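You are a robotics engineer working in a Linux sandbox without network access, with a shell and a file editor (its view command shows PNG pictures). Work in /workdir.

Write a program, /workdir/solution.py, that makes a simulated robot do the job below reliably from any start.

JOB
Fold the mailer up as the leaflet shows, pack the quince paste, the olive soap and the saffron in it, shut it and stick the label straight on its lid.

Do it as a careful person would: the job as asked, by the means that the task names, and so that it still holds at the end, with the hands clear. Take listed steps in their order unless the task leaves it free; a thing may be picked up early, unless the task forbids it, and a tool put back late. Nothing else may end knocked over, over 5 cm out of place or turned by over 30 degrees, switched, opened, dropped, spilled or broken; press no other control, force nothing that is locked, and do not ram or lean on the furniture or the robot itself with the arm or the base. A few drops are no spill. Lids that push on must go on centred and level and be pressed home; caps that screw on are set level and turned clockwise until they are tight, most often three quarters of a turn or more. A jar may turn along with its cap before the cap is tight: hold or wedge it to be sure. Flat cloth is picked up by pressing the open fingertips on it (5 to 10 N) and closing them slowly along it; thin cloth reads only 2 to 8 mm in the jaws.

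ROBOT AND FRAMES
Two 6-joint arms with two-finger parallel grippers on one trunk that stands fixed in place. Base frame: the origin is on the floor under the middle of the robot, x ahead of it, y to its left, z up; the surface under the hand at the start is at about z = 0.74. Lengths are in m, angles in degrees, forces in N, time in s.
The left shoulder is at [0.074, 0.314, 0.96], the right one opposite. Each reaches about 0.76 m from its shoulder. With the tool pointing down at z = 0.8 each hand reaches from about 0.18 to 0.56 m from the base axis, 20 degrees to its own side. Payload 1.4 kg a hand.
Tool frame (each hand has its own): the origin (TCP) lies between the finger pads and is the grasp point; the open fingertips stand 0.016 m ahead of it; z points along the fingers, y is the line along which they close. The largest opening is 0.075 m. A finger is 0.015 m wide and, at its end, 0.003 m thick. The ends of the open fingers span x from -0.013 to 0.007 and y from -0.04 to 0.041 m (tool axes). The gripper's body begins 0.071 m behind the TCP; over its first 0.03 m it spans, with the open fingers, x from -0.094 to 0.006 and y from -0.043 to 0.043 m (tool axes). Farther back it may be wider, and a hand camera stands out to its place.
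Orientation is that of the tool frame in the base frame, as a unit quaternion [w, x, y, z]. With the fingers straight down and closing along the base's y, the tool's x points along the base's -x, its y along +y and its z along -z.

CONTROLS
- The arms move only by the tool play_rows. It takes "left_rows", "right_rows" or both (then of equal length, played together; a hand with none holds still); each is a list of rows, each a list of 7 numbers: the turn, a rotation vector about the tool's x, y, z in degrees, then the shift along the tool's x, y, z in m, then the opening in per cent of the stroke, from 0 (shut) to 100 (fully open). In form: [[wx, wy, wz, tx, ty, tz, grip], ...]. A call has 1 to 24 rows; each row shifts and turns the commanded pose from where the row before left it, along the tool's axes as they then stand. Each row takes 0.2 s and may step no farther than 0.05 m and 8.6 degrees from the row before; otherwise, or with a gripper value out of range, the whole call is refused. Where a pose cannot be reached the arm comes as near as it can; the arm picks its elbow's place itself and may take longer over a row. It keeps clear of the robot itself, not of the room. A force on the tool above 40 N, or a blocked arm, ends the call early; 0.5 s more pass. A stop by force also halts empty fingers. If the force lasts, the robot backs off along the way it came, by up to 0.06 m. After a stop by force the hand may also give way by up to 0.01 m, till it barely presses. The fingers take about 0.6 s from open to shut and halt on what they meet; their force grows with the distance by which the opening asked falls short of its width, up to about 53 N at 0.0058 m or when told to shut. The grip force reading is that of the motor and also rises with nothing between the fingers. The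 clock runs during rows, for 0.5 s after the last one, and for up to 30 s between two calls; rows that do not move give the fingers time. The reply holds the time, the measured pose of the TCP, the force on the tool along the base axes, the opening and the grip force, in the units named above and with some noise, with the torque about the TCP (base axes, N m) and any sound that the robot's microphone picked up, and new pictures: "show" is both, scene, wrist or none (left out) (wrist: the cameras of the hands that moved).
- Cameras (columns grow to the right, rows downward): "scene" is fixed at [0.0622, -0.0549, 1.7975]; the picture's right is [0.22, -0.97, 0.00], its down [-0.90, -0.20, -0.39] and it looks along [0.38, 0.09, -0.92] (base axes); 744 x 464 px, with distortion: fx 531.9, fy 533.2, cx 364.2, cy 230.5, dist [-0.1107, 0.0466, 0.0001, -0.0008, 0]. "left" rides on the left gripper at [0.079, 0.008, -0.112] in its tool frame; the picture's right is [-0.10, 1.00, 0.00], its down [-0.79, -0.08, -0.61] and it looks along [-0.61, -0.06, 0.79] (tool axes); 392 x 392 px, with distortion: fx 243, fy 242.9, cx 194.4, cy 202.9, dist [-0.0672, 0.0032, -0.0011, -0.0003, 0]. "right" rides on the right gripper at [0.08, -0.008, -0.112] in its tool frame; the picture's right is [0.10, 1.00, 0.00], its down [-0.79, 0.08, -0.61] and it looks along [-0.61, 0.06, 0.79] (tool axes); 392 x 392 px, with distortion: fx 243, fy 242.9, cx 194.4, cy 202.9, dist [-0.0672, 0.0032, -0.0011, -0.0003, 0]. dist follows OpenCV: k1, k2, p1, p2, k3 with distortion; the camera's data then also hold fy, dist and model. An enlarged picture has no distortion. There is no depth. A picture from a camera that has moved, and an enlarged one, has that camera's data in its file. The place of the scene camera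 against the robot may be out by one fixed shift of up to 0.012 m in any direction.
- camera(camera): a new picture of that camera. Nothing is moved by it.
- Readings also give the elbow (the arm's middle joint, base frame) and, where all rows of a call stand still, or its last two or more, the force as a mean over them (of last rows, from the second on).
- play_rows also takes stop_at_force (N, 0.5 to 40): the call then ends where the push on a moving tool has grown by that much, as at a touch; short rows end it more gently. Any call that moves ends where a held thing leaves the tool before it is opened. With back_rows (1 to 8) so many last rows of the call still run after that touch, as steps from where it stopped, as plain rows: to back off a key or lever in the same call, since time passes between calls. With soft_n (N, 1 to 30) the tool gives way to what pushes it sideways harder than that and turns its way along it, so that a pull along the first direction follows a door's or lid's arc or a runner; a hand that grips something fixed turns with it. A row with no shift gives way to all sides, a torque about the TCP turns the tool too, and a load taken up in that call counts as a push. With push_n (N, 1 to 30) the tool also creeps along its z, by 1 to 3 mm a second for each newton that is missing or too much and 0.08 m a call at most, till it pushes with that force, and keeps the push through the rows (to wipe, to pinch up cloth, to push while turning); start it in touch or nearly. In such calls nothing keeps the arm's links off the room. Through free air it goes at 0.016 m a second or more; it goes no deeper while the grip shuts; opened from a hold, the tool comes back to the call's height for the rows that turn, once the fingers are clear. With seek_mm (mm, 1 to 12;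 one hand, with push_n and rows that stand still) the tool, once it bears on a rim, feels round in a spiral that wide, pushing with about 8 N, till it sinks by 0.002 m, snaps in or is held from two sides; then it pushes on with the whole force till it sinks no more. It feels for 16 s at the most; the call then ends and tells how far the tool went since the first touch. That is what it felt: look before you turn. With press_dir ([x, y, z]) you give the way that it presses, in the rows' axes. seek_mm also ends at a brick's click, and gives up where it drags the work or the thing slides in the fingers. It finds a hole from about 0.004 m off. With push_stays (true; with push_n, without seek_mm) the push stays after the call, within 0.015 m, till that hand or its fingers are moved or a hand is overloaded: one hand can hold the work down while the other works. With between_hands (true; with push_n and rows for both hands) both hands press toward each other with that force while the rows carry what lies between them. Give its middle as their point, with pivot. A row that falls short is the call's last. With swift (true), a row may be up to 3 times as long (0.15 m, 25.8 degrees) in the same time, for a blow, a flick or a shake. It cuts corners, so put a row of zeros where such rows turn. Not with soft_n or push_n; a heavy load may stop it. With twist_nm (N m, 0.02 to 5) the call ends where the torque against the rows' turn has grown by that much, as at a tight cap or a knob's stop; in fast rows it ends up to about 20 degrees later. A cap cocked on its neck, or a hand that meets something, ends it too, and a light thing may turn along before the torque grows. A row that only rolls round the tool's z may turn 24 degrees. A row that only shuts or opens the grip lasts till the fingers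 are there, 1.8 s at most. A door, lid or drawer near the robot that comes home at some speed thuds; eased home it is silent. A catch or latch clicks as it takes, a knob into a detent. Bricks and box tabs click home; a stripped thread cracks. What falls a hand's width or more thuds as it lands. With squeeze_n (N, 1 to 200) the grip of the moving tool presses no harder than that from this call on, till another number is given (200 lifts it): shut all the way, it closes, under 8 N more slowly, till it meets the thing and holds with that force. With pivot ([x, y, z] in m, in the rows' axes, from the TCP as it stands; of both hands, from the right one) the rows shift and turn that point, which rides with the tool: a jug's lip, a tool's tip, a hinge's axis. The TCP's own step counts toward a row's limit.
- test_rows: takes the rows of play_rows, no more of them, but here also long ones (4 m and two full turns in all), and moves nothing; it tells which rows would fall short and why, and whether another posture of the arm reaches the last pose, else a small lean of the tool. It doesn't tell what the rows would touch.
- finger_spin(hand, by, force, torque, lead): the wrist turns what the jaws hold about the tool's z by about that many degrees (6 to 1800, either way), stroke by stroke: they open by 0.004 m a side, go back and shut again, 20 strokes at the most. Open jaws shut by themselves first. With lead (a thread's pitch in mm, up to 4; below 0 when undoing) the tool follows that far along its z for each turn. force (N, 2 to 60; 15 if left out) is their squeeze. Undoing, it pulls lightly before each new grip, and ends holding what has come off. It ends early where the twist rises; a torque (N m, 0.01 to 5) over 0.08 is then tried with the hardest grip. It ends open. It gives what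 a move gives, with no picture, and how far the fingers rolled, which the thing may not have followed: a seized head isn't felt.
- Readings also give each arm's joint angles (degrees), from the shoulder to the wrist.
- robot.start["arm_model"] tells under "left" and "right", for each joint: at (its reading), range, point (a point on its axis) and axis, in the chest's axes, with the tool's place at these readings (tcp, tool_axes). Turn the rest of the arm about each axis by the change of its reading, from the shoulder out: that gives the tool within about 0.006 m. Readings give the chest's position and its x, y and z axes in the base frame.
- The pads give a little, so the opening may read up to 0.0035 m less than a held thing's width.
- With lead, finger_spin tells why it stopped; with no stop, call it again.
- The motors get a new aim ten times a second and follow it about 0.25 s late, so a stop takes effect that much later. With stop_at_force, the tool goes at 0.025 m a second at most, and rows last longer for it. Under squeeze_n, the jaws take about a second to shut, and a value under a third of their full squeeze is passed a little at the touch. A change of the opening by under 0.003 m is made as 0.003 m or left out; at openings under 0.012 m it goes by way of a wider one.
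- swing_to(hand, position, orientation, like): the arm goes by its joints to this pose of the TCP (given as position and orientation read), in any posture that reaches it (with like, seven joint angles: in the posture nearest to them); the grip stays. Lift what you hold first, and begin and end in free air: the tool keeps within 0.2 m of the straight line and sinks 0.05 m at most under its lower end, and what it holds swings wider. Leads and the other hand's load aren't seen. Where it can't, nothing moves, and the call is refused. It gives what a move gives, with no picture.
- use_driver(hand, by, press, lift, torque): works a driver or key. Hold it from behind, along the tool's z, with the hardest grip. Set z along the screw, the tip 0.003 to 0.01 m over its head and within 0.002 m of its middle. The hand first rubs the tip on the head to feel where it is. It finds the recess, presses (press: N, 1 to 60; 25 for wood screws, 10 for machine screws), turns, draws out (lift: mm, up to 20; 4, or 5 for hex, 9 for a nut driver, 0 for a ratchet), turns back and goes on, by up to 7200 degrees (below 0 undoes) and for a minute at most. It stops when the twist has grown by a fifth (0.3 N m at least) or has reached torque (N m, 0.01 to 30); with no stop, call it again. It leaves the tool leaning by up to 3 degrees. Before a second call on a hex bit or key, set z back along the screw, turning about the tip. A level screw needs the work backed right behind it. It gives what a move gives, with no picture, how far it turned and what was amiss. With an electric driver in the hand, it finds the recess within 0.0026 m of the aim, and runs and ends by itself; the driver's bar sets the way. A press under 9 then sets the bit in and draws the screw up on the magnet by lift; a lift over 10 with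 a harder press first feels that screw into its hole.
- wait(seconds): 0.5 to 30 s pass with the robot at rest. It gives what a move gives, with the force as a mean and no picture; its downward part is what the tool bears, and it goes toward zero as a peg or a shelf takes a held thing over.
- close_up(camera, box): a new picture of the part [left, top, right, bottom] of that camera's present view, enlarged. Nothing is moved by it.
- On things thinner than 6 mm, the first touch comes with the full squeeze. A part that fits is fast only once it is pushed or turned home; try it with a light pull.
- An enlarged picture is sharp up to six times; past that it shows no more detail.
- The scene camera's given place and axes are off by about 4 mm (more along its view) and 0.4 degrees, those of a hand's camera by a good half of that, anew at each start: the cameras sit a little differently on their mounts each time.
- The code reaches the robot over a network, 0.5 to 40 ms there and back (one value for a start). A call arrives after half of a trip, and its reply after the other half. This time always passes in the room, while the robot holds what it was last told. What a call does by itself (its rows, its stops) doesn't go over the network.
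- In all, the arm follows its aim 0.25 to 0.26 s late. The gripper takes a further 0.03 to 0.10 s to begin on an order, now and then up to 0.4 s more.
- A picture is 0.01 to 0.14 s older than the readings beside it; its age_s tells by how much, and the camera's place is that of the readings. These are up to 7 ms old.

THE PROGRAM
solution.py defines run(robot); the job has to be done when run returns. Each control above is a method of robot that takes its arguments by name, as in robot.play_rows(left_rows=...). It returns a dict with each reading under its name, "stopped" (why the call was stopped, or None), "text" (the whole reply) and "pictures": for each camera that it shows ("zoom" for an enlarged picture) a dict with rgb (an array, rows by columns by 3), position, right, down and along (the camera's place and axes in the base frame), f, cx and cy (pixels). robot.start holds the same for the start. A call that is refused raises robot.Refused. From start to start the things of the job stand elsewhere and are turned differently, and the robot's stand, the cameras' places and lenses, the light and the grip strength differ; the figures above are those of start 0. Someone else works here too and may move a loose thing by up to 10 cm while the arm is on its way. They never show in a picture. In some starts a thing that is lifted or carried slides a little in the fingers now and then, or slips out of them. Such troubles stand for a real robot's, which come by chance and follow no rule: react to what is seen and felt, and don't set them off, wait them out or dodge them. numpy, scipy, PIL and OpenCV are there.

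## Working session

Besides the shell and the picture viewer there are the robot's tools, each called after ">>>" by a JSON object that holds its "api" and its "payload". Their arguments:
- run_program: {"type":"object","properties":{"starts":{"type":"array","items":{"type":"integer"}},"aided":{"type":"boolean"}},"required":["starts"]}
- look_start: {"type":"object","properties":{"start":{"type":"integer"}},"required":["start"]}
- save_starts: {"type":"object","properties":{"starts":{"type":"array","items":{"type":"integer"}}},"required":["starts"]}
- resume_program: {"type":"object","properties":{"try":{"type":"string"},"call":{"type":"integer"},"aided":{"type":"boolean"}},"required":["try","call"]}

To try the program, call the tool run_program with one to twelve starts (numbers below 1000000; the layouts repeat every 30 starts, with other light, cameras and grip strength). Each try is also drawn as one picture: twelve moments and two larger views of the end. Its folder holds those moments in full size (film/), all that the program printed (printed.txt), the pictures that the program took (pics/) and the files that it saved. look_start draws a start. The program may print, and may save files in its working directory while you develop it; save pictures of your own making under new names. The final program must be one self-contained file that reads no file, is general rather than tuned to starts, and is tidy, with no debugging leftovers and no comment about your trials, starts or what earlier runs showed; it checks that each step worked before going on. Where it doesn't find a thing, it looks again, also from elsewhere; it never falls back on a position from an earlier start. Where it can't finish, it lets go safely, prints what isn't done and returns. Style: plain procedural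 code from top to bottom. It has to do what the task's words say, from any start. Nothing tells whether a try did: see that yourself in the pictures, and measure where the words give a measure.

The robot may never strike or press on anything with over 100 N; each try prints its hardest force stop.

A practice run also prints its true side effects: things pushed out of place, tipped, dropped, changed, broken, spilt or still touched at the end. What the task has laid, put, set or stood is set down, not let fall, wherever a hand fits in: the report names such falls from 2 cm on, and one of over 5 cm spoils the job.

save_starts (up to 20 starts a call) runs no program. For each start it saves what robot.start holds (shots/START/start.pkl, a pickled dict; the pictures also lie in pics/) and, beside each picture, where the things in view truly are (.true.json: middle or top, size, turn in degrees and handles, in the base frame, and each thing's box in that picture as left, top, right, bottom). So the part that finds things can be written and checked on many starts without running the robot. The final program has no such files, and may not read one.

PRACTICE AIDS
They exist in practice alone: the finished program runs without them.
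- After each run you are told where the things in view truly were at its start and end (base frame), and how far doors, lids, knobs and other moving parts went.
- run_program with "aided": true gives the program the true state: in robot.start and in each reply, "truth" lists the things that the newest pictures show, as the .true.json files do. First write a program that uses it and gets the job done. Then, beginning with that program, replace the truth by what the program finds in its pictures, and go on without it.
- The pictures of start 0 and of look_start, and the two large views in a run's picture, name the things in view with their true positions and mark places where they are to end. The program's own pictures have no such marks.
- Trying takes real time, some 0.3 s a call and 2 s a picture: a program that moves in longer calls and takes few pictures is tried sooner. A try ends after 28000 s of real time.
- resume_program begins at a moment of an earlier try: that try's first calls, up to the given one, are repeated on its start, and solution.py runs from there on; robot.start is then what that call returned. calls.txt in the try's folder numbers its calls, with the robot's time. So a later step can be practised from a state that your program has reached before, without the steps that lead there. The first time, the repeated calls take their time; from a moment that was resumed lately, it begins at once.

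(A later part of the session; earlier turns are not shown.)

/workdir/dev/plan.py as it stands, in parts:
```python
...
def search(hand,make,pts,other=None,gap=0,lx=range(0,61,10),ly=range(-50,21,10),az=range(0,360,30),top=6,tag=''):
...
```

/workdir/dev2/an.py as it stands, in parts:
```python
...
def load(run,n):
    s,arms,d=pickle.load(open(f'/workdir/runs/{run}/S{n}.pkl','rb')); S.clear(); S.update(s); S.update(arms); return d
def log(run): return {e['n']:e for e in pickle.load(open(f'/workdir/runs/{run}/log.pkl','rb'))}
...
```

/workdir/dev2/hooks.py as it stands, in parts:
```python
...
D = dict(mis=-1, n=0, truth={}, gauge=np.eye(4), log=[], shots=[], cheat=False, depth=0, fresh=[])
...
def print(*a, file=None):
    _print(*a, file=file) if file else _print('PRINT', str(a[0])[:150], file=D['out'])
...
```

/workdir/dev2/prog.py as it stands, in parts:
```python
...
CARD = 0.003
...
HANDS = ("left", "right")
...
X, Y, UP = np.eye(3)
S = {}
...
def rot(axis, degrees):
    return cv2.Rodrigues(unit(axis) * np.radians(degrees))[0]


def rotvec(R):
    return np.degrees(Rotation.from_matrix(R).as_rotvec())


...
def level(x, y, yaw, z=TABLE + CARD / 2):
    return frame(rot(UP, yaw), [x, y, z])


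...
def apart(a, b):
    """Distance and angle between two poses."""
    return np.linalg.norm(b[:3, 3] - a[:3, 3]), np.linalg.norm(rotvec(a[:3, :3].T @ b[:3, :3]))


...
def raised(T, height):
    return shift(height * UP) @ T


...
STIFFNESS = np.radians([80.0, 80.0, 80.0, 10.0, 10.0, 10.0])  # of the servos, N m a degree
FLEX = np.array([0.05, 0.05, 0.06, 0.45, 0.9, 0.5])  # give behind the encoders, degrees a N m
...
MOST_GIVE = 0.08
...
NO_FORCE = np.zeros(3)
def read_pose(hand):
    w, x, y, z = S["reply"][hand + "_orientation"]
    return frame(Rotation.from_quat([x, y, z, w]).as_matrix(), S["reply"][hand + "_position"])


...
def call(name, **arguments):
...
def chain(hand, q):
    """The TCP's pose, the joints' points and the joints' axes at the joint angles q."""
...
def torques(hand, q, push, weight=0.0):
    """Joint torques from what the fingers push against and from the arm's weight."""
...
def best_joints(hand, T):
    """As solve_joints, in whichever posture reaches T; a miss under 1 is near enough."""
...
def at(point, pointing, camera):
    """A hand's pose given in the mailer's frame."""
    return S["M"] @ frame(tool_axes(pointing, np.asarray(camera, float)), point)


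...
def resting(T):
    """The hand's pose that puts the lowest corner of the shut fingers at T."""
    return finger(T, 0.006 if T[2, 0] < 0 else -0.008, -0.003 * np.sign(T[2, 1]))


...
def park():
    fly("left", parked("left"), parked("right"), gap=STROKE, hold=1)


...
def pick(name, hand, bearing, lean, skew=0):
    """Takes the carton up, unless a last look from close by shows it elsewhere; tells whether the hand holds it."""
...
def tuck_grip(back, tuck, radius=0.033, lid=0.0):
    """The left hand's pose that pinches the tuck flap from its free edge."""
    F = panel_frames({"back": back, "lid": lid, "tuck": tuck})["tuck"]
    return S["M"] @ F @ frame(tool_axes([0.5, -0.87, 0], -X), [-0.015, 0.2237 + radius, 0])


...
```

```bash
cd /workdir; cut -c1-230 runs/098_start53/log.txt | sed -n 1,75p | grep -v "find(" 
```

```text
== 0 survey @0 0s real 0s cpu 0s
.sight(left) @4-20 23s 3 views miss[0.6 0.7 0.4] err[ 0.7 -1.7  0.8  0.8 -0.6 -2. ] [10.  8. -4.]
.sight(right) @20-36 44s 3 views miss[0.6 0.8 1. ] err[-1.1 -2.1  2.1  2.6 -0.8 -1.6] [14. 16. -1.]
== 1 clear_table @36 44s real 48s cpu 3s
.pick(olive soap,left,0,20,0) @47-57 56s True (332,386,-134.5) in box[259.7,197.3,148.0] z0.865 t0
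.pick(saffron,right,0,20,0) @78-88 80s True (298,-168,-115.5) in box[-288.5,111.5,167.0] z0.866 t1
== 2 lay_out @106 90s real 116s cpu 5s
.drag((410,100,29.5)) @109-119 109s M(448,92,51.5) t0 mine[11.3,-17.8,26.0] 
.drag((410,100,3.5)) @121-131 127s M(440,92,35.5) t0 mine[6.6,-4.9,16.0] 
.drag((410,100,0.0)) @133-143 144s M(438,97,25.5) t0 mine[-0.8,-5.3,9.6] 
.drag((410,100,0.0)) @145-155 160s M(435,99,19.5) t0 mine[1.6,-3.2,5.7] 
.drag((410,100,0.0)) @157-167 177s M(431,102,14.5) t0 mine[3.5,-3.7,4.9] 
.drag((410,100,0.0)) @169-179 194s M(417,101,10.5) t0 mine[13.7,-1.6,4.5] 
.drag((410,100,0.0)) @181-191 211s M(417,101,10.5) t0 mine[0.1,-0.4,0.4] 
.drag((410,100,0.0)) @193-203 227s M(416,100,8.5) t0 mine[1.2,0.3,1.7] 
.drag((410,100,0.0)) @205-215 244s M(413,99,8.5) t0 mine[3.2,0.8,0.5] 
.drag((410,100,0.0)) @217-227 261s M(413,99,7.5) t0 mine[0.5,0.3,1.0] 
.sight(left) @229-245 279s 6 views miss[1.2 1.5 0.8 1.8 1.1 1.6] err[ 0.4 -1.2  1.4 -0.3 -0.8 -2.3] [9. 7. 2.]
.sight(right) @245-261 300s 6 views miss[0.7 1.4 1.  1.3 1.1 1. ] err[-1.2 -1.3  0.9  3.1 -0.9 -1.7] [12. 13. -3.]
== 3 lift_flaps @261 300s real 376s cpu 16s
.break_crease(front,-0.045,0.0643) @261-279 321s M(413,96,8.5) t0 mine[0.6,3.3,-0.6] fr24
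.see @284 lrs [0.6,3.3,-0.6]->[-0.3,0.8,-0.4] m0.00 *fr22/24
.break_crease(tuck,0.0,0.0589) @284-302 347s M(413,97,7.5) t0 mine[-0.4,-0.2,0.6] fr24 tu26
.see @307 lrs [-0.4,-0.2,0.6]->[0.2,0.6,0.5] m0.00 *tu25/26
== 4 fold_back_wall @307 350s real 445s cpu 24s
  ?? 320 ['raise_back:1464', 'go:462', 'drive:2192'] left hand would fall short: row 7 (row 7: the arm would meet the other arm; short by 0.003 m and 1.0 degrees; no clear posture reaches the last pose from here; it does with the 
  ?? 321 ['raise_back:1464', 'go:462', 'drive:2192'] left hand would fall short: row 7 (row 7: the arm would meet the other arm; short by 0.012 m and 3.0 degrees; no clear posture reaches the last pose from here; it does with the 
  ?? 322 ['raise_back:1464', 'go:462', 'drive:2192'] left hand would fall short: row 6..(row 6: the arm would meet the other arm; short by 0.003 m and 1.0 degrees; no clear posture reaches the last pose from here; it does with the
  ?? 323 ['raise_back:1464', 'go:462', 'drive:2192'] left hand would fall short: row 6..(row 6: the arm would meet the other arm; short by 0.008 m and 2.0 degrees; no clear posture reaches the last pose from here; it does with the
  ?? 324 ['raise_back:1464', 'go:462', 'drive:2192'] left hand would fall short: row 6..(row 6: the arm would meet the other arm; short by 0.013 m and 3.0 degrees; no clear posture reaches the last pose from here; it does with the
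.raise_back() @307-324 TROUBLE left hand would fall short: row 6, 7 (row 6: the arm would meet the other arm; short by 0.013 m and 3.0 degrees; no clear posture reaches the last pose from here; it does with the tool turned by [-13
FAIL left hand would fall short: row 6, 7 (row 6: the arm would meet the other arm; short by 0.013 m and 3.0 degrees; no clear posture reaches the last pose from here; it does with the tool turned by [-13.0, 0.0, -8.0] degrees abo
PRINT Trouble: left hand would fall short: row 6, 7 (row 6: the arm would meet the other arm; short by 0.013 m and 3.0 degrees; no clear posture reaches the
.withdraw() @325-341 387s M(413,98,8.5) t0 mine[0.0,-0.4,-0.5] ba27 fr23 tu21
.see @348 lrs [0.0,-0.4,-0.5]->[-1.6,-1.2,-0.4] m0.01 *ba25/27 *li2/-0 *fr22/23 *tu23/21
  !! 360 raise_back:1464   left hand out of reach, approached as far as the arm can: row 24 (row 24: the arm would meet the other arm; short by 0.004 m and 1.0 degrees)
.raise_back() @348-361 TROUBLE swing_to was refused: it found no way there; nothing moved M(414,96,9.5) t0 mine[-2.2,1.0,-1.4] ba94 fr23 li4 tu9
FAIL swing_to was refused: it found no way there; nothing moved ['fold_back_wall:1502', 'raise_back:1464', 'go:462', 'drive:2192', 'drive:441', 'settle:259', 'call:2072', 'call:267'] @361
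PRINT Trouble: swing_to was refused: it found no way there; nothing moved.
.withdraw() @362-378 433s M(415,94,9.5) t0 mine[-2.9,3.2,-1.4] ba41 fr23 tu19
.see @385 lrs [-2.9,3.2,-1.4]->[-1.5,0.0,-0.1] m0.02 *ba40/41 *li1/0 *fr22/23 *tu22/19
  ?? 398 ['raise_back:1464', 'go:462', 'drive:2192'] left hand would fall short: row 1 (row 1: the arm would meet the other arm; short by 0.005 m and 1.0 degrees; no clear posture reaches the last pose from here; it does with the 
  ?? 399 ['raise_back:1464', 'go:462', 'drive:2192'] left hand would fall short: row 1 (row 1: the arm would meet the other arm; short by 0.01 m and 4.0 degrees; no clear posture reaches the last pose from here; it does with the t
  ?? 400 ['raise_back:1464', 'go:462', 'drive:2192'] left hand would fall short: row 1 (row 1: the arm would meet the other arm; short by 0.01 m and 4.0 degrees; no clear posture reaches the last pose from here; it does with the t
  ?? 401 ['raise_back:1464', 'go:462', 'drive:2192'] left hand would fall short: row 1 (row 1: the arm would meet the other arm; short by 0.006 m and 3.0 degrees; no clear posture reaches the last pose from here; it does with the 
  ?? 402 ['raise_back:1464', 'go:462', 'drive:2192'] left hand would fall short: row 1 (row 1: the arm would meet the other arm; short by 0.008 m and 3.0 degrees; no clear posture reaches the last pose from here; it does with the 
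.raise_back() @385-402 TROUBLE left hand would fall short: row 1 (row 1: the arm would meet the other arm; short by 0.008 m and 3.0 degrees; no clear posture reaches the last pose from here; it does with the tool turned by [-13.0,
right hand would fall short: row 1 (row 1: the arm would meet the other arm; short by 0.026 m and 5.0 degrees; no clear posture reaches the last pose from here; it does with the tool turned by [9.0, 11.0, 6.0] degrees about the ba
FAIL left hand would fall short: row 1 (row 1: the arm would meet the other arm; short by 0.008 m and 3.0 degrees; no clear posture reaches the last pose from here; it does with the tool turned by [-13.0, -1.0, -8.0] degrees about
right hand would fall short: row 1 (row 1: the arm would meet the other arm; short by 0.026 m and 5.0 degrees; no clear posture reaches the last pose from here; it does with the tool turned by [9.0, 11.0, 6.0] degrees about the ba
PRINT Trouble: left hand would fall short: row 1 (row 1: the arm would meet the other arm; short by 0.008 m and 3.0 degrees; no clear posture reaches the la
.withdraw() @403-419 477s M(415,92,9.5) t0 mine[-1.1,2.0,-0.1] ba44 fr23 tu18
TROUBLE gave up []
== end @424 480s real 637s cpu 35s M(415,92,9.5) t0 mine[-1.1,2.0,-0.1] ba44 fr23 tu18
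```

```bash
cd /workdir; /tmp/g 098_start53 121 143 | grep drag | cut -c1-170; for s in 34 39 40 50 51 52 54 55 57 59; do echo -n "$s: "; grep "^.drag" runs/098_start$s/log.txt | sed -E 's/.drag\(\(([^)]*)\)\).* M\(([^)]*)\).*/\1>\2/' | tr '\n' ' '; echo; done
```

```text
123 drag:1334 |l p[26,82,43] e[-1,-3,1] F[0,1,1] g0/15 |r p[-21,-95,43] e[-1,0,0] F[-7,2,0] g0 |M(448,92,51.5) t0 
125 drag:1335 |l p[26,87,1] e[-1,2,-1] F[0,0,10] g0/15 |r p[-19,-93,6] e[1,1,2] F[-3,2,10] g0 |M(448,92,51.5) t0 
127 drag:1336 |l p[74,60,2] e[5,-11,0] F[-2,5,5] g0/15 |r p[-95,-8,8] e[2,3,4] F[4,-3,6] g0 |M(440,92,35.5) t0 
129 drag:1337 |l p[68,69,45] e[-1,-2,2] F[-1,0,-2] g0/15 |r p[-95,-12,44] e[1,-2,1] F[-1,-1,-3] g0 |M(440,92,35.5) t0 
135 drag:1334 |l p[14,81,40] e[2,-8,-2] F[2,-1,0] g0/16 |r p[0,-93,43] e[3,2,0] F[-1,0,0] g0 |M(440,92,35.5) t0 
137 drag:1335 |l p[12,87,1] e[-1,-1,-1] F[0,1,12] g0/15 |r p[-2,-92,5] e[1,3,2] F[-3,0,10] g0 |M(440,92,35.5) t0 
139 drag:1336 |l p[48,87,2] e[2,-3,-1] F[-5,4,7] g0/15 |r p[-74,-49,7] e[1,1,3] F[5,-3,7] g0 |M(438,97,25.5) t0 
141 drag:1337 |l p[44,88,44] e[-2,-1,1] F[0,-1,-2] g0/15 |r p[-76,-53,43] e[-1,-3,0] F[1,0,-2] g0 |M(438,97,25.5) t0 
34: 410,100,-38.3>417,116,-53.3 410,100,-6.3>421,114,-26.3 410,100,0.0>422,105,-11.3 410,100,0.0>421,103,-5.3 
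39: 410,100,-49.5>388,101,-66.5 410,100,-19.0>403,103,-34.5 410,100,0.0>407,101,-15.5 410,100,0.0>408,102,-5.5 
40: 410,100,0.0>437,107,9.8 410,100,0.0>409,100,7.8 
50: 365,180,-26.1>378,177,-37.1 410,100,0.0>417,114,-14.1 410,100,0.0>414,100,-5.1 
51: 410,100,-58.8>409,101,-65.8 410,100,-17.9>410,111,-33.8 410,100,0.0>413,105,-12.8 410,100,0.0>410,101,-3.8 
52: 410,100,93.4>427,98,107.3 410,100,59.2>406,92,64.3 410,100,15.9>415,94,38.3 410,100,0.0>417,96,20.3 410,100,0.0>415,99,11.3 410,100,0.0>414,99,9.3 410,100,0.0>411,99,8.3 410,100,0.0>411,99,7.3 
54: 410,100,-77.4>412,107,-92.4 410,100,-45.1>424,115,-59.4 410,100,-12.0>425,117,-28.4 410,100,0.0>426,106,-12.4 410,100,0.0>423,103,-7.4 
55: 410,100,-10.1>386,100,-27.1 410,100,0.0>400,99,-11.1 410,100,0.0>404,99,-4.1 
57: 410,100,0.0>403,112,0.0 
59: 410,100,-43.1>392,101,-54.1 410,100,-6.1>407,106,-20.1 410,100,0.0>410,99,-7.1 
```

```bash
cd /workdir; cat dev2/near.py | head -50; cat dev2/an.py; cat dev2/reach.py | head -40
```

```text
"""near.py RUN first last [limit mm]: near misses of the arms at the measured poses of a run"""
import sys; sys.path[:0]=['/workdir/dev2']
from an import *
from scipy.spatial import ConvexHull
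import re as _re
src=open('/workdir/dev/view.py').read()
exec(src[src.index('def _box'):src.index('def card_pts')].replace("    if S.get('load',{}).get(hand) is not None: out['load']=apply(T,S['load'][hand])\n",""))
FLAT={}
for k,p in PANELS.items():
    poly=np.array(p[3],np.float32); lo,hi=poly.min(0),poly.max(0)
    FLAT[k]=np.array([(x,y,0) for x in np.linspace(lo[0],hi[0],int((hi[0]-lo[0])/.003)+2) for y in np.linspace(lo[1],hi[1],int((hi[1]-lo[1])/.003)+2) if cv2.pointPolygonTest(poly,(x,y),True)>=-5e-4])
def sdist(v,pts):
    e=ConvexHull(v).equations
    return (pts@e[:,:3].T+e[:,3]).max(1).min()
def short(k): return ''.join(w[0] for w in k.split()).upper() if ' ' in k else k
def near(qs,gaps,M,angles,limit=0.004,tips=True):
    F=panel_frames(angles); C={k:apply(M@F[k],g) for k,g in FLAT.items()}; out=[]; parts={}
    for h,q in qs.items():
        parts[h]={n:v+S[h]['errors'][6:9]+SINK for n,v in arm_parts(h,q,gaps[h]).items()}
        for n,v in parts[h].items():
            if n[:3]=='tip' and not tips: continue
            if n[:3]!='tip' and v[:,2].min()-TABLE<limit: out.append(f"{h[0]}.{n}/table {1e3*(v[:,2].min()-TABLE):.0f}")
            for k,g in C.items():
                if np.linalg.norm(g.mean(0)-v.mean(0))<0.35 and (d:=sdist(v,g)-0.0015)<limit: out.append(f"{h[0]}.{n}/{short(k)} {d*1e3:.0f}")
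    if len(qs)==2:
        for n,v in parts['left'].items():
            for m,w in parts['right'].items():
                if np.linalg.norm(v.mean(0)-w.mean(0))<0.3 and (d:=max(sdist(v,surface(w,.01)),sdist(w,surface(v,.01))))<limit+0.006: out.append(f"l.{n}/r.{m} {d*1e3:.0f}")
    return out
def last_state(run):
    return load(run,max(int(f.split('/S')[-1][:-4]) for f in glob.glob(f'/workdir/runs/{run}/S*.pkl')))
if __name__=='__main__':
    run=sys.argv[1]; last_state(run)
    for n,e in log(run).items():
        if int(sys.argv[2])<=n<=int(sys.argv[3]) and e['fn'][-1]!='pause':
            M=level(*e['true'][:2,3],yaw_of(e['true']))
            print(n,*near(e['q'],e['gap'],M,e['angles'],float(sys.argv[4])/1e3 if sys.argv[4:] else 0.004),sep=', ')
import sys,pickle,glob,types; sys.path[:0]=['/workdir/dev2','/workdir/dev']
import prog as P
from prog import *
np.set_printoptions(precision=1,suppress=True,linewidth=200)
def load(run,n):
    s,arms,d=pickle.load(open(f'/workdir/runs/{run}/S{n}.pkl','rb')); S.clear(); S.update(s); S.update(arms); return d
def log(run): return {e['n']:e for e in pickle.load(open(f'/workdir/runs/{run}/log.pkl','rb'))}
def shots(run):
    out=pickle.load(open(f'/workdir/runs/{run}/shots.pkl','rb'))
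    return out
def opened(shot):
    p=dict(shot['pic']); p['rgb']=cv2.imdecode(p['rgb'],1); p['log']=np.log(cv2.GaussianBlur(np.float32(p['rgb']),(0,0),0.7)+4); return p
"""worst IK misses per call site under random arm errors and box poses: reach.py seeds errors"""
import sys; sys.path[:0]=['/workdir/dev2']
from fake import *
import fake, collections
R=collections.defaultdict(list); cur={}
rng=np.random.default_rng(int(sys.argv[3]) if sys.argv[3:] else 0)
def req(c,msg):
    if "can't reach" in msg:
        f=sys._getframe(1); miss=f.f_locals['miss']; hand=f.f_locals['hand']; q=f.f_locals['q' if f.f_code.co_name=='track' else 'goal']
        if miss>0.25:
            while f.f_code.co_name in('track','go','fly','by_joints','allowed','press','unpress','stand_by','park'): f=f.f_back
            lo,hi=limits(hand); js=''.join(f"{j}{'-+'[int(q[j]>=hi[j]-.01)]}" for j in range(6) if q[j]<=lo[j]+.01 or q[j]>=hi[j]-.01)
            k=(f.f_code.co_name,f.f_lineno,hand,js); cur[k]=max(cur.get(k,0),miss)
            if miss>1 and cur[k]==miss: print(W['k'],k,np.round(q),np.round(S[hand]['aim']),np.round(S[hand]['errors'][:6]),np.round(S[hand]['errors'][6:9]*1000),f.f_locals.get('turn'),round(miss,1))
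    elif not c: raise Trouble(msg)
P.require=req
def see(creases={}):
    S['angles'].update(creases)
    if S['held']: P.follow(); d=level(*rng.normal(0,.002,2),rng.normal(0,1),0)
    else: d=level(*rng.normal(0,.005,2),rng.normal(0,2),0)
    S['M']=S['M']@d
P.see=see
for k in eval(sys.argv[1]):
    W.clear(); cur.clear()
    try:
        setup(k,float(sys.argv[2])); park()
        for step,_ in STEPS[1:]:
            if step is P.lay_out: S['M']=level(0.41+rng.uniform(-.015,.015),0.1+rng.uniform(-.015,.015),rng.uniform(-7,7)); continue
            step()
    except Exception as e: print(k,repr(e),[f"{f.name}:{f.lineno}" for f in traceback.extract_tb(e.__traceback__)][1:])
    for key,v in cur.items(): R[key].append(v)
for key,v in sorted(R.items(),key=lambda kv:kv[0][1]):
    if max(v)>0.7: print(key,len(v),'over1:',sum(x>1 for x in v),'max %.1f'%max(v))
```

```bash
cd /workdir; cat dev2/build.py; cat > /tmp/x1.py <<'EOF'
import glob as _g
def cmd(hand, T, force):
    q, miss = best_joints(hand, T)
    f = S["M"][:3,:3] @ force
    give = apart(chain(hand, q - torques(hand, q, f) / STIFFNESS)[0], chain(hand, q)[0])[0]
    f = f * min(1, MOST_GIVE / (give + 1e-9))
    sent = q - S[hand]["errors"][:6] - FLEX * torques(hand, q, f, 1.0) - torques(hand, q, f) / STIFFNESS
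    return chain(hand, sent)[0], miss, np.linalg.norm(f)
def rows(hand, poses):
    poses = [read_pose(hand), *poses]
    return [[float(v) for v in (*rotvec(m[:3,:3]), *m[:3,3], 0)] for m in (np.linalg.inv(a) @ b for a, b in zip(poses, poses[1:]))]
def drawn(angle):
    r = rot(X, angle) @ Y
    return tuck_grip(angle, np.interp(angle, [0, 60], [30, 5])), 5 * r + 1.7 * np.cross(X, r)
park()
D['out2'] = D['out']; D['out'] = open('/dev/null', 'w')
errs = []
for s in (53, 34, 39, 52, 55):
    f = max(_g.glob(f'/workdir/runs/098_start{s}/S*.pkl'), key=lambda f: int(f.split('/S')[-1][:-4]))
    a = _pk.load(open(f, 'rb'))[1]; errs.append({h: a[h]['errors'] for h in HANDS})
angles = list(range(60, 130, 4))
for spot, P in (((-0.02, 0.025), [0.15, 0.4, -0.9]), ((-0.02, 0.025), [0.15, 0.55, -0.82]), ((-0.02, 0.015), [0.15, 0.5, -0.85]), ((-0.02, 0.025), [0.35, 0.5, -0.8]), ((-0.02, 0.025), [0.0, 0.55, -0.82])):
    out = []
    for yaw in (-8, 0, 9):
        o = []
        for e in errs:
            for h in HANDS: S[h]['errors'] = e[h]
            S['M'] = level(0.413, 0.097, yaw)
            R, mr, fr = cmd('right', resting(at((*spot, CARD / 2), P, -X)), -20 * UP - 2 * Y)
            R0 = cmd('right', raised(resting(at((*spot, CARD / 2), P, -X)), 0.06), NO_FORCE)[0]
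            L = [cmd('left', *drawn(a))[0] for a in angles]
            t = call('test_rows', left_rows=rows('left', [read_pose('left'), read_pose('left'), *L]), right_rows=rows('right', [R0, R, *[R] * len(L)]))['text']
            m = _re.search(r'row (\d+): ([^;]*)', t)
            o.append(f"{angles[max(int(m.group(1)) - 3, 0)]}{'' if 'other arm' in m.group(2) else '?'}" if m else 'ok')
        out.append(' '.join(o))
    print(spot, P, ' | '.join(out), round(fr), round(mr, 2), file=D['out2'])
D['out'] = D['out2']
EOF
python3 dev2/build.py "$(cat /tmp/x1.py)"
```

```text
"""python3 dev2/build.py            -> the plain program in solution.py (and dev2/prog.py)
python3 dev2/build.py 'code' [RUN N] -> program + hooks; code runs in place of run()'s body (steps(a,b) runs steps)."""
import sys,glob,textwrap
src='\n\n'.join(open(f).read().strip('\n')+'\n' for f in sorted(glob.glob('/workdir/src/[0-9]*.py')))
open('/workdir/dev2/prog.py','w').write(src)
if len(sys.argv)>1:
    if sys.argv[1]=='-': sys.exit()
    src+='\n\n'+open('/workdir/dev2/hooks.py').read()+f'\nRESUME={tuple(sys.argv[2:])!r}\n\ndef experiment():\n'+textwrap.indent(sys.argv[1],'    ')+'\n'
open('/workdir/solution.py','w').write(src)
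```

>>> {"api": "run_program", "payload": {"starts": [53], "aided": true}}

```text
start 53: the program ran to its end; ended at 11 s after 77 calls; force stops 0; side effects: none; picture: runs/101_start53/film.png
truly, at the start (base frame, m): mailer middle [0.469, 0.085, 0.741], turned 78.0 degrees; quince paste middle [0.363, 0.496, 0.749], turned -158.0 degrees; olive soap middle [0.329, 0.377, 0.749], turned -135.0 degrees; saffron middle [0.3, -0.177, 0.748], turned -117.0 degrees; label middle [0.508, -0.225, 0.815], turned -81.0 degrees; mailer right lid wing middle [0.323, 0.224, 0.741], turned to 0.0 degrees (shut 90.0, open 0.0); mailer right back ear middle [0.41, 0.214, 0.741], turned to 0.0 degrees (shut 90.0, open 0.0); mailer lid middle [0.301, 0.12, 0.741], turned to -0.0 degrees (shut 90.0, open 0.0); mailer back wall middle [0.384, 0.103, 0.741], turned to -0.0 degrees (shut 90.0, open 0.0); mailer left lid wing middle [0.28, 0.016, 0.741], turned to 0.0 degrees (shut 90.0, open 0.0); mailer tuck flap middle [0.222, 0.137, 0.741], turned to -0.0 degrees (shut 90.0, open 0.0); mailer left back ear middle [0.362, -0.009, 0.741], turned to 0.0 degrees (shut 90.0, open 0.0); mailer right outer wall middle [0.495, 0.208, 0.741], turned to -0.0 degrees (shut 90.0, open 0.0); mailer right wall top middle [0.503, 0.243, 0.741], turned to 0.0 degrees (shut 90.0, open 0.0); mailer right inner wall middle [0.51, 0.277, 0.741], turned to 0.0 degrees (shut 90.0, open 0.0); mailer left wall top middle [0.436, -0.074, 0.741], turned to 0.0 degrees (shut 90.0, open 0.0)
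truly, at the end (base frame, m): mailer middle [0.469, 0.085, 0.741], turned 78.0 degrees; quince paste middle [0.363, 0.496, 0.749], turned -158.0 degrees; mailer inside top [0.465, 0.085, 0.743], turned 78.0 degrees; olive soap middle [0.329, 0.377, 0.749], turned -135.0 degrees; saffron middle [0.3, -0.177, 0.748], turned -117.0 degrees; label middle [0.508, -0.225, 0.815], turned -81.0 degrees; mailer right lid wing middle [0.323, 0.224, 0.741], turned to 0.0 degrees (shut 90.0, open 0.0); mailer right back ear middle [0.41, 0.214, 0.741], turned to 0.0 degrees (shut 90.0, open 0.0); mailer tuck flap middle [0.222, 0.137, 0.741], turned to -0.0 degrees (shut 90.0, open 0.0); mailer right inner wall middle [0.51, 0.277, 0.741], turned to 0.0 degrees (shut 90.0, open 0.0); mailer lid middle [0.301, 0.12, 0.741], turned to -0.0 degrees (shut 90.0, open 0.0); mailer right wall top middle [0.503, 0.243, 0.741], turned to 0.0 degrees (shut 90.0, open 0.0)
truly, parts that move: mailer right lid wing turns from 90 (shut) to 0 (open) degrees: 0 at the start, 0 to 0 on the way, 0 at the end; mailer right back ear turns from 90 (shut) to 0 (open) degrees: 0 at the start, 0 to 0 on the way, 0 at the end; mailer lid turns from 90 (shut) to 0 (open) degrees: -0 at the start, -0 to -0 on the way, -0 at the end; mailer back wall turns from 90 (shut) to 0 (open) degrees: -0 at the start, -0 to -0 on the way, -0 at the end; mailer left lid wing turns from 90 (shut) to 0 (open) degrees: 0 at the start, 0 to 0 on the way, 0 at the end; mailer tuck flap turns from 90 (shut) to 0 (open) degrees: -0 at the start, -0 to -0 on the way, -0 at the end; mailer left back ear turns from 90 (shut) to 0 (open) degrees: 0 at the start, 0 to 0 on the way, 0 at the end; mailer right outer wall turns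 from 90 (shut) to 0 (open) degrees: -0 at the start, -0 to -0 on the way, -0 at the end
```

```bash
cd /workdir; cat runs/101_start53/log.txt | cut -c1-200
```

```text
(-0.02, 0.025) [0.15, 0.4, -0.9] 104 100 104 100 100 | 100 100 100 100 100 | 100 100 100 100 100 12 0.0
(-0.02, 0.025) [0.15, 0.55, -0.82] 108 108 108 108 108 | 108 104 108 108 108 | 104 104 108 108 104 11 0.0
(-0.02, 0.015) [0.15, 0.5, -0.85] 108 104 108 108 108 | 104 104 108 108 108 | 104 104 104 108 104 12 0.0
(-0.02, 0.025) [0.35, 0.5, -0.8] 108 108 112 108 108 | 108 104 104 108 108 | 108 104 104 108 108 10 0.0
(-0.02, 0.025) [0.0, 0.55, -0.82] 108 108 108 108 108 | 108 104 108 108 108 | 104 104 104 108 104 13 0.0
== end @77 4s real 23s cpu 6s M(469,85,78.0) t0 mine[0.1,57.3,-69.0] 
```

```bash
cd /workdir; sed -n '/== 9/,$p' runs/098_start55/log.txt | cut -c1-200 | grep -v "find(" | sed -E 's/ (LBE|LFE|LI|LO|LT|RBE|RFE|RI|RO|RT)[0-9-]+//g' | head -50
```

```text
== 9 pack_cartons @685 677s real 1345s cpu 57s
..see @698 lrs [-3.6,-4.1,-0.2]->[-0.7,-1.1,-0.6] m0.02 
..pinch(right) @698-704 697s M(412,105,-87.1) t0 mine[-1.4,4.9,0.4] ba89 fr90 li-12 tu14
..carry((400,100,-92.0)) @704-706 700s M(396,93,-93.1) t0 mine[-0.4,0.3,1.0] ba89 fr91 li-12 tu14
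.hand_over(right,(400,100,-92.0)) @685-706 700s M(396,93,-93.1) t0 mine[-0.4,0.3,1.0] ba89 fr91 li-12 tu14
..see @722 rs [-2.5,2.2,1.0]->[0.5,-1.3,0.3] m0.01 
..pick(olive soap,left,0,28) @722-732 726s True (377,492,29.9) in box[-399.6,-38.0,123.0] z0.863 t0
..stow(olive soap,left,0,28,(-0.032,)) @732-748 743s (array([[ 1. ,  0.1,  0. ,  0.4],
       [-0.1,  1. ,  0. ,  0.1],
       [ 0. ,  0. ,  1. ,  0.7],
       [ 0. ,  0. ,  0. ,  1. ]]), (0.06, 0.04, 0.018)) (396,120,-2.1) in box[-29.1,0.5,91.0] z0.752 t0
.pack(olive soap,(-0.032,)) @714-748 743s M(394,91,-93.1) t0 mine[0.5,-1.3,0.3] ba89 fr91 li-12 tu14
..see @756 rs [0.5,-1.3,0.3]->[-0.0,-1.3,0.3] m0.01 
..pick(quince paste,left,0,28) @756-766 762s True (481,491,-127.1) in box[-404.0,65.9,-34.0] z0.861 t1
..stow(quince paste,left,0,28,(0.026, 0.002)) @766-782 780s (array([[ 1. ,  0. ,  0. ,  0.4],
       [-0. ,  1. ,  0. ,  0.1],
       [ 0. ,  0. ,  1. ,  0.7],
       [ 0. ,  0. ,  0. ,  1. ]]), (0.075, 0.048, 0.018)) (396,85,176.9) in box[6.9,2.4,-90.0] z0.752 t0
.pack(quince paste,(0.026, 0.002)) @748-782 780s M(394,92,-93.1) t0 mine[1.0,-1.2,0.3] ba89 fr91 li-12 tu14
..see @790 ls [1.0,-1.2,0.3]->[1.0,-1.1,0.3] m0.01 
..pick(saffron,right,90,15) @790-800 802s True (382,-245,13.9) in box[337.1,6.7,107.0] z0.864 t1
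..stow(saffron,right,90,15,(0.052, 0.045)) @800-816 821s None (389,39,-4.1) in box[53.2,-2.2,89.0] z0.751 t0
.pack(saffron,(0.052, 0.045)) @782-820 822s M(394,92,-93.1) t0 mine[1.0,-1.1,0.3] ba89 fr90 li-13 tu14
== 10 fold_wings @820 822s real 1596s cpu 72s
..see @827 lrs [1.0,-1.1,0.3]->[0.6,-1.7,0.0] m0.02 
..pinch(right) @827-833 838s M(390,91,-94.1) t0 mine[-0.7,2.3,1.0] ba90 fr90 li-13 tu14
..carry((410,70,-78.0)) @833-835 842s M(402,67,-78.1) t0 mine[4.4,3.0,0.1] ba90 fr91 li-13 tu14
.hand_over(right,(410,70,-78.0)) @820-835 842s M(402,67,-78.1) t0 mine[4.4,3.0,0.1] ba90 fr91 li-13 tu14
.see @838 ls [4.4,3.0,0.1]->[0.2,-1.2,-0.3] m0.01 
.push_wing(left) @838-875 881s M(402,67,-78.1) t0 mine[0.2,-1.2,-0.3] ba90 fr91 LW100 li-12 tu8
.see @878 ls [-0.9,-0.5,-0.3]->[-0.1,-1.5,-0.1] m0.01 *LW101/100
..see @891 lrs [-1.9,-0.1,-0.1]->[-1.3,-1.7,-0.1] m0.03 
..pinch(left) @891-897 906s M(399,65,-78.1) t0 mine[-0.8,0.2,-0.1] ba90 fr90 LW100 li-12 tu14
..carry((410,100,-98.0)) @897-899 909s M(407,101,-98.1) t0 mine[0.1,-0.3,0.1] ba90 fr90 LW100 li-12 tu14
.hand_over(left,(410,100,-98.0)) @878-899 909s M(407,101,-98.1) t0 mine[0.1,-0.3,0.1] ba90 fr90 LW100 li-12 tu14
.see @902 rs [0.1,-0.3,0.1]->[1.0,-1.4,0.0] m0.01 
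.push_wing(right) @902-939 949s M(408,102,-98.1) t0 mine[2.1,-2.2,0.0] ba91 fr90 LW100 li-10 RW19 tu3
.see @942 rs [4.0,-1.3,-0.2]->[1.6,-1.5,0.2] m0.02 tu14/3 *RW20/19
.push_wing(right) @942-979 989s M(409,102,-98.1) t0 mine[1.7,-2.5,0.2] ba91 fr90 LW100 li-10 RW19 tu4
.see @982 rs [-1.0,-1.5,0.4]->[0.6,-1.9,0.2] m0.01 tu13/4 *RW20/19
FAIL the right wing doesn't stay folded ['fold_wings:1812', 'fold:1425'] @982
PRINT Trouble: the right wing doesn't stay folded.
.withdraw() @983-999 1010s M(409,103,-98.1) t0 mine[1.6,-1.7,0.2] ba91 fr90 LW100 li-10 RW19 tu13
.see @1006 lrs [1.6,-1.7,0.2]->[1.2,-2.2,0.3] m0.01 *li-9/-10 *tu12/13 *LW101/100 *RW20/19
..see @1013 lrs [1.2,-2.2,0.3]->[1.5,-2.3,0.5] m0.01 
..pinch(left) @1013-1019 1035s M(406,103,-97.1) t0 mine[1.1,0.7,-0.5] ba91 fr90 LW100 li-10 RW19 tu13
..carry((410,100,-98.0)) @1019-1021 1038s M(405,103,-98.1) t0 mine[2.1,-0.1,-0.1] ba91 fr91 LW100 li-10 RW19 tu13
.hand_over(left,(410,100,-98.0)) @1006-1021 1038s M(405,103,-98.1) t0 mine[2.1,-0.1,-0.1] ba91 fr91 LW100 li-10 RW19 tu13
.see @1024 rs [2.1,-0.1,-0.1]->[0.7,-1.6,0.0] m0.01 
.push_wing(right) @1024-1061 1077s M(405,103,-98.1) t0 mine[0.7,-1.6,0.0] ba91 fr91 LW100 li-11 RW100 tu7
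```

```bash
cd /workdir; F='s/ (LBE|LFE|LI|LO|LT|RBE|RFE|RI|RO|RT|LW|ba|fr)[0-9-]+//g; s/\|M\S+ t0//; s/\|l p\S+ e\S+ F\S+ g\S+//'; /tmp/g 098_start55 902 932 "$F" 120; echo; /tmp/g 098_start55 1024 1050 "$F" 120; echo; /tmp/g 098_start55 846 866 's/ (LBE|LFE|LI|LO|LT|RBE|RFE|RI|RO|RT|RW|ba|fr)[0-9-]+//g; s/\|M\S+ t0//; s/\|r p\S+ e\S+ F\S+ g\S+//' 120
```

```text
904 break_wing:1773 |r p[162,67,151] e[2,0,-2] F[0,1,0] g36  li-12 tu14
906 break_wing:1774 |r p[117,60,113] e[3,-1,-3] F[0,3,1] g36  li-12 tu14
908 break_wing:1775 |r p[117,62,112] e[3,0,-4] F[0,0,2] g2/59  li-12 tu14
910 break_wing:1777 |r p[92,26,119] e[0,-5,-2] F[4,-2,1] g2/59  li-12 RW71 tu14
912 break_wing:1778 |r p[111,41,116] e[4,-1,-2] F[1,-3,1] g2/59  li-12 RW38 tu14
914 break_wing:1779 |r p[141,22,158] e[0,1,1] F[-4,3,-1] g30  li-12 RW35 tu14
916 push_wing:1794 |r p[162,81,146] e[2,-2,-1] F[0,0,0] g30  li-10 RW35 tu14
918 push_wing:1795  |r p[130,79,107] e[4,-1,-1] F[1,0,2] g30  li-10 RW35 tu14
920 push_wing:1796 |r p[127,62,110] e[3,-1,-1] F[-2,4,-1] g45  li-10 RW35 tu14
922 push_wing:1796 |r p[103,53,120] e[-6,-8,5] F[3,-4,1] g70  li-10 RW35 tu14
924 push_wing:1796 |r p[94,59,122] e[-2,3,1] F[3,-6,0] g70  li-10 RW35 tu14
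926 push_wing:1796 |r p[81,60,122] e[0,5,-1] F[2,-3,-1] g70  li-10 RW35 tu14
928 push_wing:1796 |r p[66,66,122] e[1,7,0] F[2,-3,0] g70  li-10 RW35 tu14
930 push_wing:1796 |r p[61,65,121] e[0,3,0] F[3,-4,0] g70  li-10 RW35 tu14
932 push_wing:1798 |r p[49,63,123] e[3,6,-1] F[5,-3,2] g2/60  li-10 RW8 tu3

1026 break_wing:1773 |r p[156,39,155] e[0,1,-2] F[0,0,1] g36  li-10 RW19 tu13
1028 break_wing:1774 |r p[112,50,115] e[0,1,-2] F[3,-2,1] g36  li-10 RW19 tu13
1030 break_wing:1775 |r p[112,51,116] e[0,2,-1] F[3,-1,1] g2/59  li-10 RW19 tu13
1032 break_wing:1777 |r p[91,29,120] e[-1,0,0] F[4,-2,1] g2/59  li-10 RW71 tu13
1034 break_wing:1778 |r p[108,41,118] e[1,1,-1] F[3,-3,0] g2/59  li-10 RW38 tu13
1036 break_wing:1779 |r p[139,21,159] e[-1,2,3] F[-4,3,-1] g30  li-10 RW35 tu13
1038 push_wing:1794 |r p[159,82,147] e[0,1,-1] F[1,-8,-1] g30  li-10 RW35 tu13
1040 push_wing:1795  |r p[127,79,108] e[1,0,-1] F[1,1,2] g30  li-10 RW35 tu13
1042 push_wing:1796 |r p[123,62,112] e[0,1,1] F[-2,5,0] g45  li-10 RW36 tu13
1044 push_wing:1796 |r p[107,51,116] e[-2,-7,0] F[4,-7,1] g70  li-10 RW66 tu13
1046 push_wing:1796 |r p[97,57,120] e[1,3,-2] F[1,2,-1] g70  li-10 RW74 tu13
1048 push_wing:1796 |r p[79,56,125] e[-1,4,2] F[4,-4,1] g70  li-11 RW96 tu13
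1050 push_wing:1796 |r p[67,59,122] e[2,2,1] F[6,-6,0] g70  li-13 RW111 tu13

846 break_wing:1777 |l p[-93,32,119] e[-1,-1,-2] F[-2,-2,-1] g2/60  LW72 li-13 tu14
848 break_wing:1778 |l p[-108,43,117] e[-1,0,-2] F[0,-2,0] g2/59  LW38 li-13 tu14
850 break_wing:1779 |l p[-140,25,160] e[0,-1,1] F[1,1,-2] g30  LW35 li-13 tu14
852 push_wing:1794 |l p[-159,85,147] e[0,0,1] F[1,-1,0] g30  LW35 li-12 tu14
854 push_wing:1795 |l p[-126,82,108] e[0,0,1] F[-1,-2,1] g30   LW35 li-12 tu14
856 push_wing:1796 |l p[-123,64,114] e[0,0,3] F[-1,5,-1] g45  LW35 li-12 tu14
858 push_wing:1796 |l p[-106,60,118] e[3,-2,2] F[-3,3,-2] g70  LW65 li-12 tu14
860 push_wing:1796 |l p[-96,57,120] e[0,0,-2] F[-3,0,-1] g70  LW79 li-10 tu14
862 push_wing:1796 |l p[-80,56,123] e[0,0,1] F[-2,-1,-2] g70  LW99 li-11 tu14
864 push_wing:1796 |l p[-67,64,119] e[-1,3,-2] F[-2,-4,1] g70  LW119 li-14 tu14
866 push_wing:1796 |l p[-61,66,119] e[0,2,-2] F[-2,-4,0] g70  LW126 li-14 tu14
```

```bash
cd /workdir; F='s/ (LBE|LFE|LI|LO|LT|RBE|RFE|RI|RO|RT)[0-9-]+//g; s/\|M\S+ t0//'; sed -n '/== 11/,$p' runs/098_start55/log.txt | cut -c1-170 | head -12;  grep -E "lower_lid" runs/098_start55/calls_log.txt | sed -E "s/ mine\S+//; $F" | cut -c1-150 | head -8;  for s in 34 39 54 57; do grep -E "lower_lid" runs/098_start$s/calls_log.txt | sed -E "s/ mine\S+//; $F" | cut -c1-150 | sed -n '2,4p'; echo; done; grep -h "stow(" -A3 runs/098_start*/log.txt | grep -o "in box.*" | tr '\n' ';'
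```

```text
== 11 shut_lid @1064 1079s real 2318s cpu 111s
.carry((410,100,-90.0)) @1064-1066 1085s M(407,103,-89.1) t0 mine[0.2,-1.9,-0.7] ba91 fr91 LBE90 LFE90 LI99 LO90 LT81 LW100 li-11 RBE90 RFE90 RI99 RO90 RT81 RW100 tu7
.see @1069 rs [0.2,-1.9,-0.7]->[-0.0,-1.0,-0.5] m0.01 
.bend_tuck() @1069-1077 1102s M(407,103,-89.1) t0 mine[-0.0,-1.0,-0.5] ba91 fr91 LBE90 LFE90 LI99 LO90 LT81 LW100 li-13 RBE90 RFE90 RI99 RO90 RT81 RW100 tu103
.take_over_tuck() @1083-1095 1120s M(408,102,-89.1) t0 mine[-1.0,-1.9,-0.5] ba90 fr89 LBE90 LFE90 LI99 LO90 LT81 LW100 li-8 RBE90 RFE90 RI99 RO90 RT81 RW100 tu106
.lower_lid() @1095-1109 1141s M(410,101,-89.1) t0 mine[-2.1,-3.9,-0.5] ba91 fr89 LBE90 LFE90 LI99 LO90 LT81 LW100 li80 RBE90 RFE90 RI98 RO90 RT81 RW100 tu98
.see @1114 lrs [-2.1,-3.9,-0.5]->[-0.8,-1.3,0.3] m0.03 *li83/80 tu92/98
FAIL the lid doesn't stay shut ['shut_lid:1888'] @1114
PRINT Trouble: the lid doesn't stay shut.
.withdraw() @1115-1129 1162s M(410,101,-89.1) t0 mine[-0.8,-1.3,0.3] ba91 fr89 LBE90 LFE90 LI99 LO90 LT81 LW100 li80 RBE90 RFE90 RI98 RO90 RT81 RW100 tu98
.see @1136 lrs [-0.8,-1.3,0.3]->[-1.0,-2.3,0.1] m0.03 *li84/80 *tu90/98 *LW113/100 *RW99/100
..see @1143 lrs [-1.0,-2.3,0.1]->[-0.8,-2.0,-0.0] m0.03 tu90/98 LW114/100
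1097 1126s lower_lid:1865 |l p[-10,-16,109] e[-2,2,4] F[0,-1,3] g51  ba91 fr89 LW100 li43 RW100 tu114
1099 1128s lower_lid:1865 |l p[-9,-18,82] e[-2,2,-2] F[0,0,5] g55  ba91 fr89 LW100 li66 RW100 tu105
1101 1130s lower_lid:1869 |l p[-9,-27,85] e[-2,14,13] F[0,0,-1] g43  ba91 fr89 LW100 li75 RW100 tu101
  !! 1101 lower_lid:1869 stopped in row 7 (left hand): the held thing left the tool; the commanded pose is now the measured one  
1103 1132s lower_lid:1869 |l p[-11,-37,83] e[-3,3,11] F[-4,-4,13] g43  ba91 fr89 LW100 li80 RW100 tu98
1105 1134s lower_lid:1870 |l p[-11,-37,83] e[-3,3,11] F[-3,0,18] g43  ba91 fr89 LW100 li80 RW100 tu98
1107 1138s lower_lid:1872 |l p[-7,-63,163] e[0,-3,1] F[0,0,-2] g43  ba91 fr89 LW100 li80 RW100 tu98
922 972s lower_lid:1865 |l p[-10,-19,82] e[-2,2,-1] F[-2,-2,3] g54/3  ba91 fr90 LW100 li66 RW96 tu111
924 975s lower_lid:1869 |l p[-10,-33,85] e[-2,8,12] F[1,1,0] g43  ba91 fr90 LW100 li77 RW96 tu100
  !! 924 lower_lid:1869 stopped in row 6 (left hand): the held thing left the tool; the commanded pose is now the measured one  

977 1008s lower_lid:1865 |l p[-9,-19,83] e[-2,2,-1] F[-1,-1,6] g54/3  ba91 fr90 LW100 li65 RW99 tu108
979 1010s lower_lid:1869 |l p[-9,-38,79] e[-1,2,6] F[0,0,0] g44  ba91 fr90 LW99 li83 RW99 tu96
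  !! 979 lower_lid:1869 stopped in row 8 (left hand): the held thing left the tool; the commanded pose is now the measured one  

999 1013s lower_lid:1865 |l p[-8,-17,85] e[-1,3,1] F[0,-1,6] g54  ba91 fr90 LW99 li64 RW97 tu110
1001 1015s lower_lid:1869 |l p[-12,-34,81] e[-4,6,9] F[1,0,1] g44  ba91 fr90 LW99 li81 RW97 tu98
  !! 1001 lower_lid:1869 stopped in row 7 (left hand): the held thing left the tool; the commanded pose is now the measured one  

894 917s lower_lid:1865 |l p[-6,-18,85] e[1,2,2] F[-1,-1,6] g54  ba91 fr89 LW103 li62 RW100 tu110
896 919s lower_lid:1869 |l p[-5,-20,94] e[3,20,22] F[0,-1,2] g43/2  ba91 fr89 LW102 li65 RW100 tu108
  !! 896 lower_lid:1869 stopped in row 6 (left hand): the held thing left the tool; the commanded pose is now the measured one  

in box[-29.0,-0.5,-90.0] z0.752 t0;in box[6.2,-3.7,-90.0] z0.752 t0;in box[24.6,23.4,86.0] z0.769 t0;in box[-30.0,-1.6,-90.0] z0.752 t0;in box[5.8,3.3,90.0] z0.752 t0;in box[43.4,-5.7,-90.0] z0.761 t37;in box[-30.6,-7.6,-90.0] z0.752 t0;in box[4.8,4.3,90.0] z0.752 t0;in box[46.1,-1.6,87.0] z0.751 t0;in box[-33.0,0.8,-90.0] z0.752 t0;in box[9.0,0.3,88.0] z0.752 t0;in box[50.1,-1.3,-92.0] z0.751 t0;in box[-30.9,-2.1,-90.0] z0.752 t0;in box[7.8,5.3,87.0] z0.752 t0;in box[51.1,-3.2,-91.0] z0.751 t0;in box[-30.8,-4.6,-90.0] z0.752 t0;in box[6.1,-1.7,90.0] z0.752 t0;in box[50.2,-2.4,-91.0] z0.751 t0;in box[-28.2,4.0,89.0] z0.752 t0;in box[9.5,9.5,-90.0] z0.752 t0;in box[53.2,-9.1,-93.0] z0.751 t0;in box[-29.1,0.5,91.0] z0.752 t0;in box[6.9,2.4,-90.0] z0.752 t0;in box[53.2,-2.2,89.0] z0.751 t0;in box[-30.9,-2.1,-90.0] z0.752 t0;in box[5.9,4.2,90.0] z0.752 t0;in box[-29.5,8.5,-89.0] z0.752 t0;in box[6.6,8.4,90.0] z0.752 t0;in box[52.2,-2.3,89.0] z0.751 t0;in box[-32.9,-2.7,90.0] z0.752 t0;in box[3.8,3.2,91.0]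 z0.752 t0;in box[48.2,-2.5,89.0] z0.751 t0;
```

```bash
cd /workdir; cat > /tmp/a.py <<'EOF'
import sys; sys.path[:0]=['/workdir/dev2']
from an import *
for s in (34,39,40,50,55):
    run=f'098_start{s}'
    txt=open(f'/workdir/runs/{run}/log.txt').read()
    m=list(re.finditer(r'pick\(saffron[^\n]*@(\d+)-(\d+)[^\n]*\n[^\n]*stow\(saffron[^\n]*@(\d+)-(\d+)',txt))
    print(s,[l[:140] for l in txt.splitlines() if 'pick(saffron' in l][-1])
    a,b=map(int,re.findall(r'stow\(saffron[^\n]*@(\d+)-(\d+)',txt)[-1])
    for l in open(f'/workdir/runs/{run}/calls_log.txt'):
        t=l.split()
        n=int(t[0]) if t[0].isdigit() else int(t[1])
        if a-2<=n<=a+10 and 'pause' not in l: print('  ',re.sub(r'\|M.*','',l.strip())[:110])
EOF
python3 /tmp/a.py
```

```text
34 ..pick(saffron,right,90,15) @736-746 776s True (390,-210,16.7) in box[303.9,8.9,109.0] z0.863 t1
   744 774s pick:1184 |r p[304,5,0] e[3,-6,-4] F[0,-2,1] g52/5 
   746 776s pick:1187 |r p[303,8,115] e[2,-2,1] F[-1,3,-2] g52/6 
   748 778s stow:1268 |r p[253,-53,102] e[3,-2,0] F[0,0,0] g52/5 
   750 781s stow:1269 |r p[41,11,41] e[-10,11,14] F[2,-2,3] g52/5 
   752 784s set_down:1197 |r p[29,20,30] e[-15,20,23] F[4,-1,5] g52/6 
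   754 785s set_down:1199 |r p[25,27,36] e[-19,27,29] F[1,-1,0] g58 
   !! 754 set_down:1199   right hand out of reach, approached as far as the arm can: row 1 (row 1: the arm can't 
   755 786s settle:259 
39 ..pick(saffron,right,270,15) @794-804 818s True (365,-200,153.5) in box[300.2,-14.3,-114.0] z0.86 t0
   802 816s pick:1184 |r p[305,-19,2] e[4,-6,-2] F[0,0,2] g52/10 
   804 818s pick:1187 |r p[303,-18,114] e[2,-5,0] F[1,-1,-3] g52/10 
   806 820s stow:1268 |r p[252,-53,103] e[2,-2,1] F[-2,3,0] g52/10 
   808 823s stow:1269 |r p[40,9,38] e[-10,9,11] F[-1,1,2] g52/10 
   810 826s set_down:1197 |r p[33,11,19] e[-10,11,12] F[2,0,5] g52/6 
   812 827s set_down:1199 |r p[40,2,6] e[-3,2,-1] F[2,-2,2] g58 
   814 828s stow:1271 |r p[46,-3,78] e[2,-3,-4] F[0,0,-3] g58 
40 ..pick(saffron,right,270,15) @699-709 737s True (403,-255,-110.2) in box[348.9,29.3,-17.0] z0.862 t0
   707 735s pick:1184 |r p[349,20,4] e[4,-3,0] F[0,0,2] g52/5 
   709 737s pick:1187 |r p[348,21,116] e[3,-3,2] F[2,-2,-3] g52/4 
   711 740s stow:1268 |r p[254,-51,104] e[3,0,2] F[0,3,0] g52/4 
   713 744s stow:1269 |r p[54,-3,24] e[3,-3,-3] F[0,0,2] g52/5 
   715 747s set_down:1197 |r p[46,0,8] e[3,0,1] F[2,-2,2] g52/5 
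   717 748s set_down:1199 |r p[44,1,8] e[1,1,1] F[0,-1,2] g58 
   719 749s stow:1271 |r p[45,0,83] e[2,0,1] F[3,-2,-1] g58 
50 ..pick(saffron,right,270,15) @715-725 749s True (456,-221,137.9) in box[315.8,69.1,-130.0] z0.861 t0
   723 748s pick:1184 |r p[318,68,1] e[3,-3,-3] F[0,-2,2] g52/4 
   725 749s pick:1187 |r p[317,69,114] e[2,-2,0] F[2,-3,-2] g52/5 
   727 751s stow:1268 |r p[251,-52,102] e[0,-1,0] F[-2,5,0] g52/5 
   729 755s stow:1269 |r p[56,0,22] e[6,0,-5] F[0,-1,2] g52/5 
   731 757s set_down:1197 |r p[51,0,5] e[7,0,-2] F[3,-3,3] g52/4 
   733 759s set_down:1199 |r p[50,1,4] e[6,1,-3] F[2,-1,1] g58 
   735 760s stow:1271 |r p[47,1,78] e[4,1,-4] F[1,1,-1] g58 
55 ..pick(saffron,right,90,15) @790-800 802s True (382,-245,13.9) in box[337.1,6.7,107.0] z0.864 t1
   798 800s pick:1184 |r p[335,0,1] e[2,-5,-3] F[1,-1,1] g52/11 
   800 802s pick:1187 |r p[334,3,117] e[1,-2,3] F[0,-1,-4] g52/11 
   802 803s stow:1268 |r p[252,-53,103] e[2,-2,1] F[0,3,-1] g52/11 
   804 807s stow:1269 |r p[54,-3,22] e[4,-3,-6] F[1,-1,2] g52/11 
   806 809s set_down:1197 |r p[48,-1,8] e[5,-1,1] F[2,0,4] g52/11 
   808 811s set_down:1199 |r p[48,0,8] e[5,0,1] F[0,1,1] g58 
   810 812s stow:1271 |r p[46,-1,79] e[3,-1,-3] F[-1,0,-2] g58 
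```

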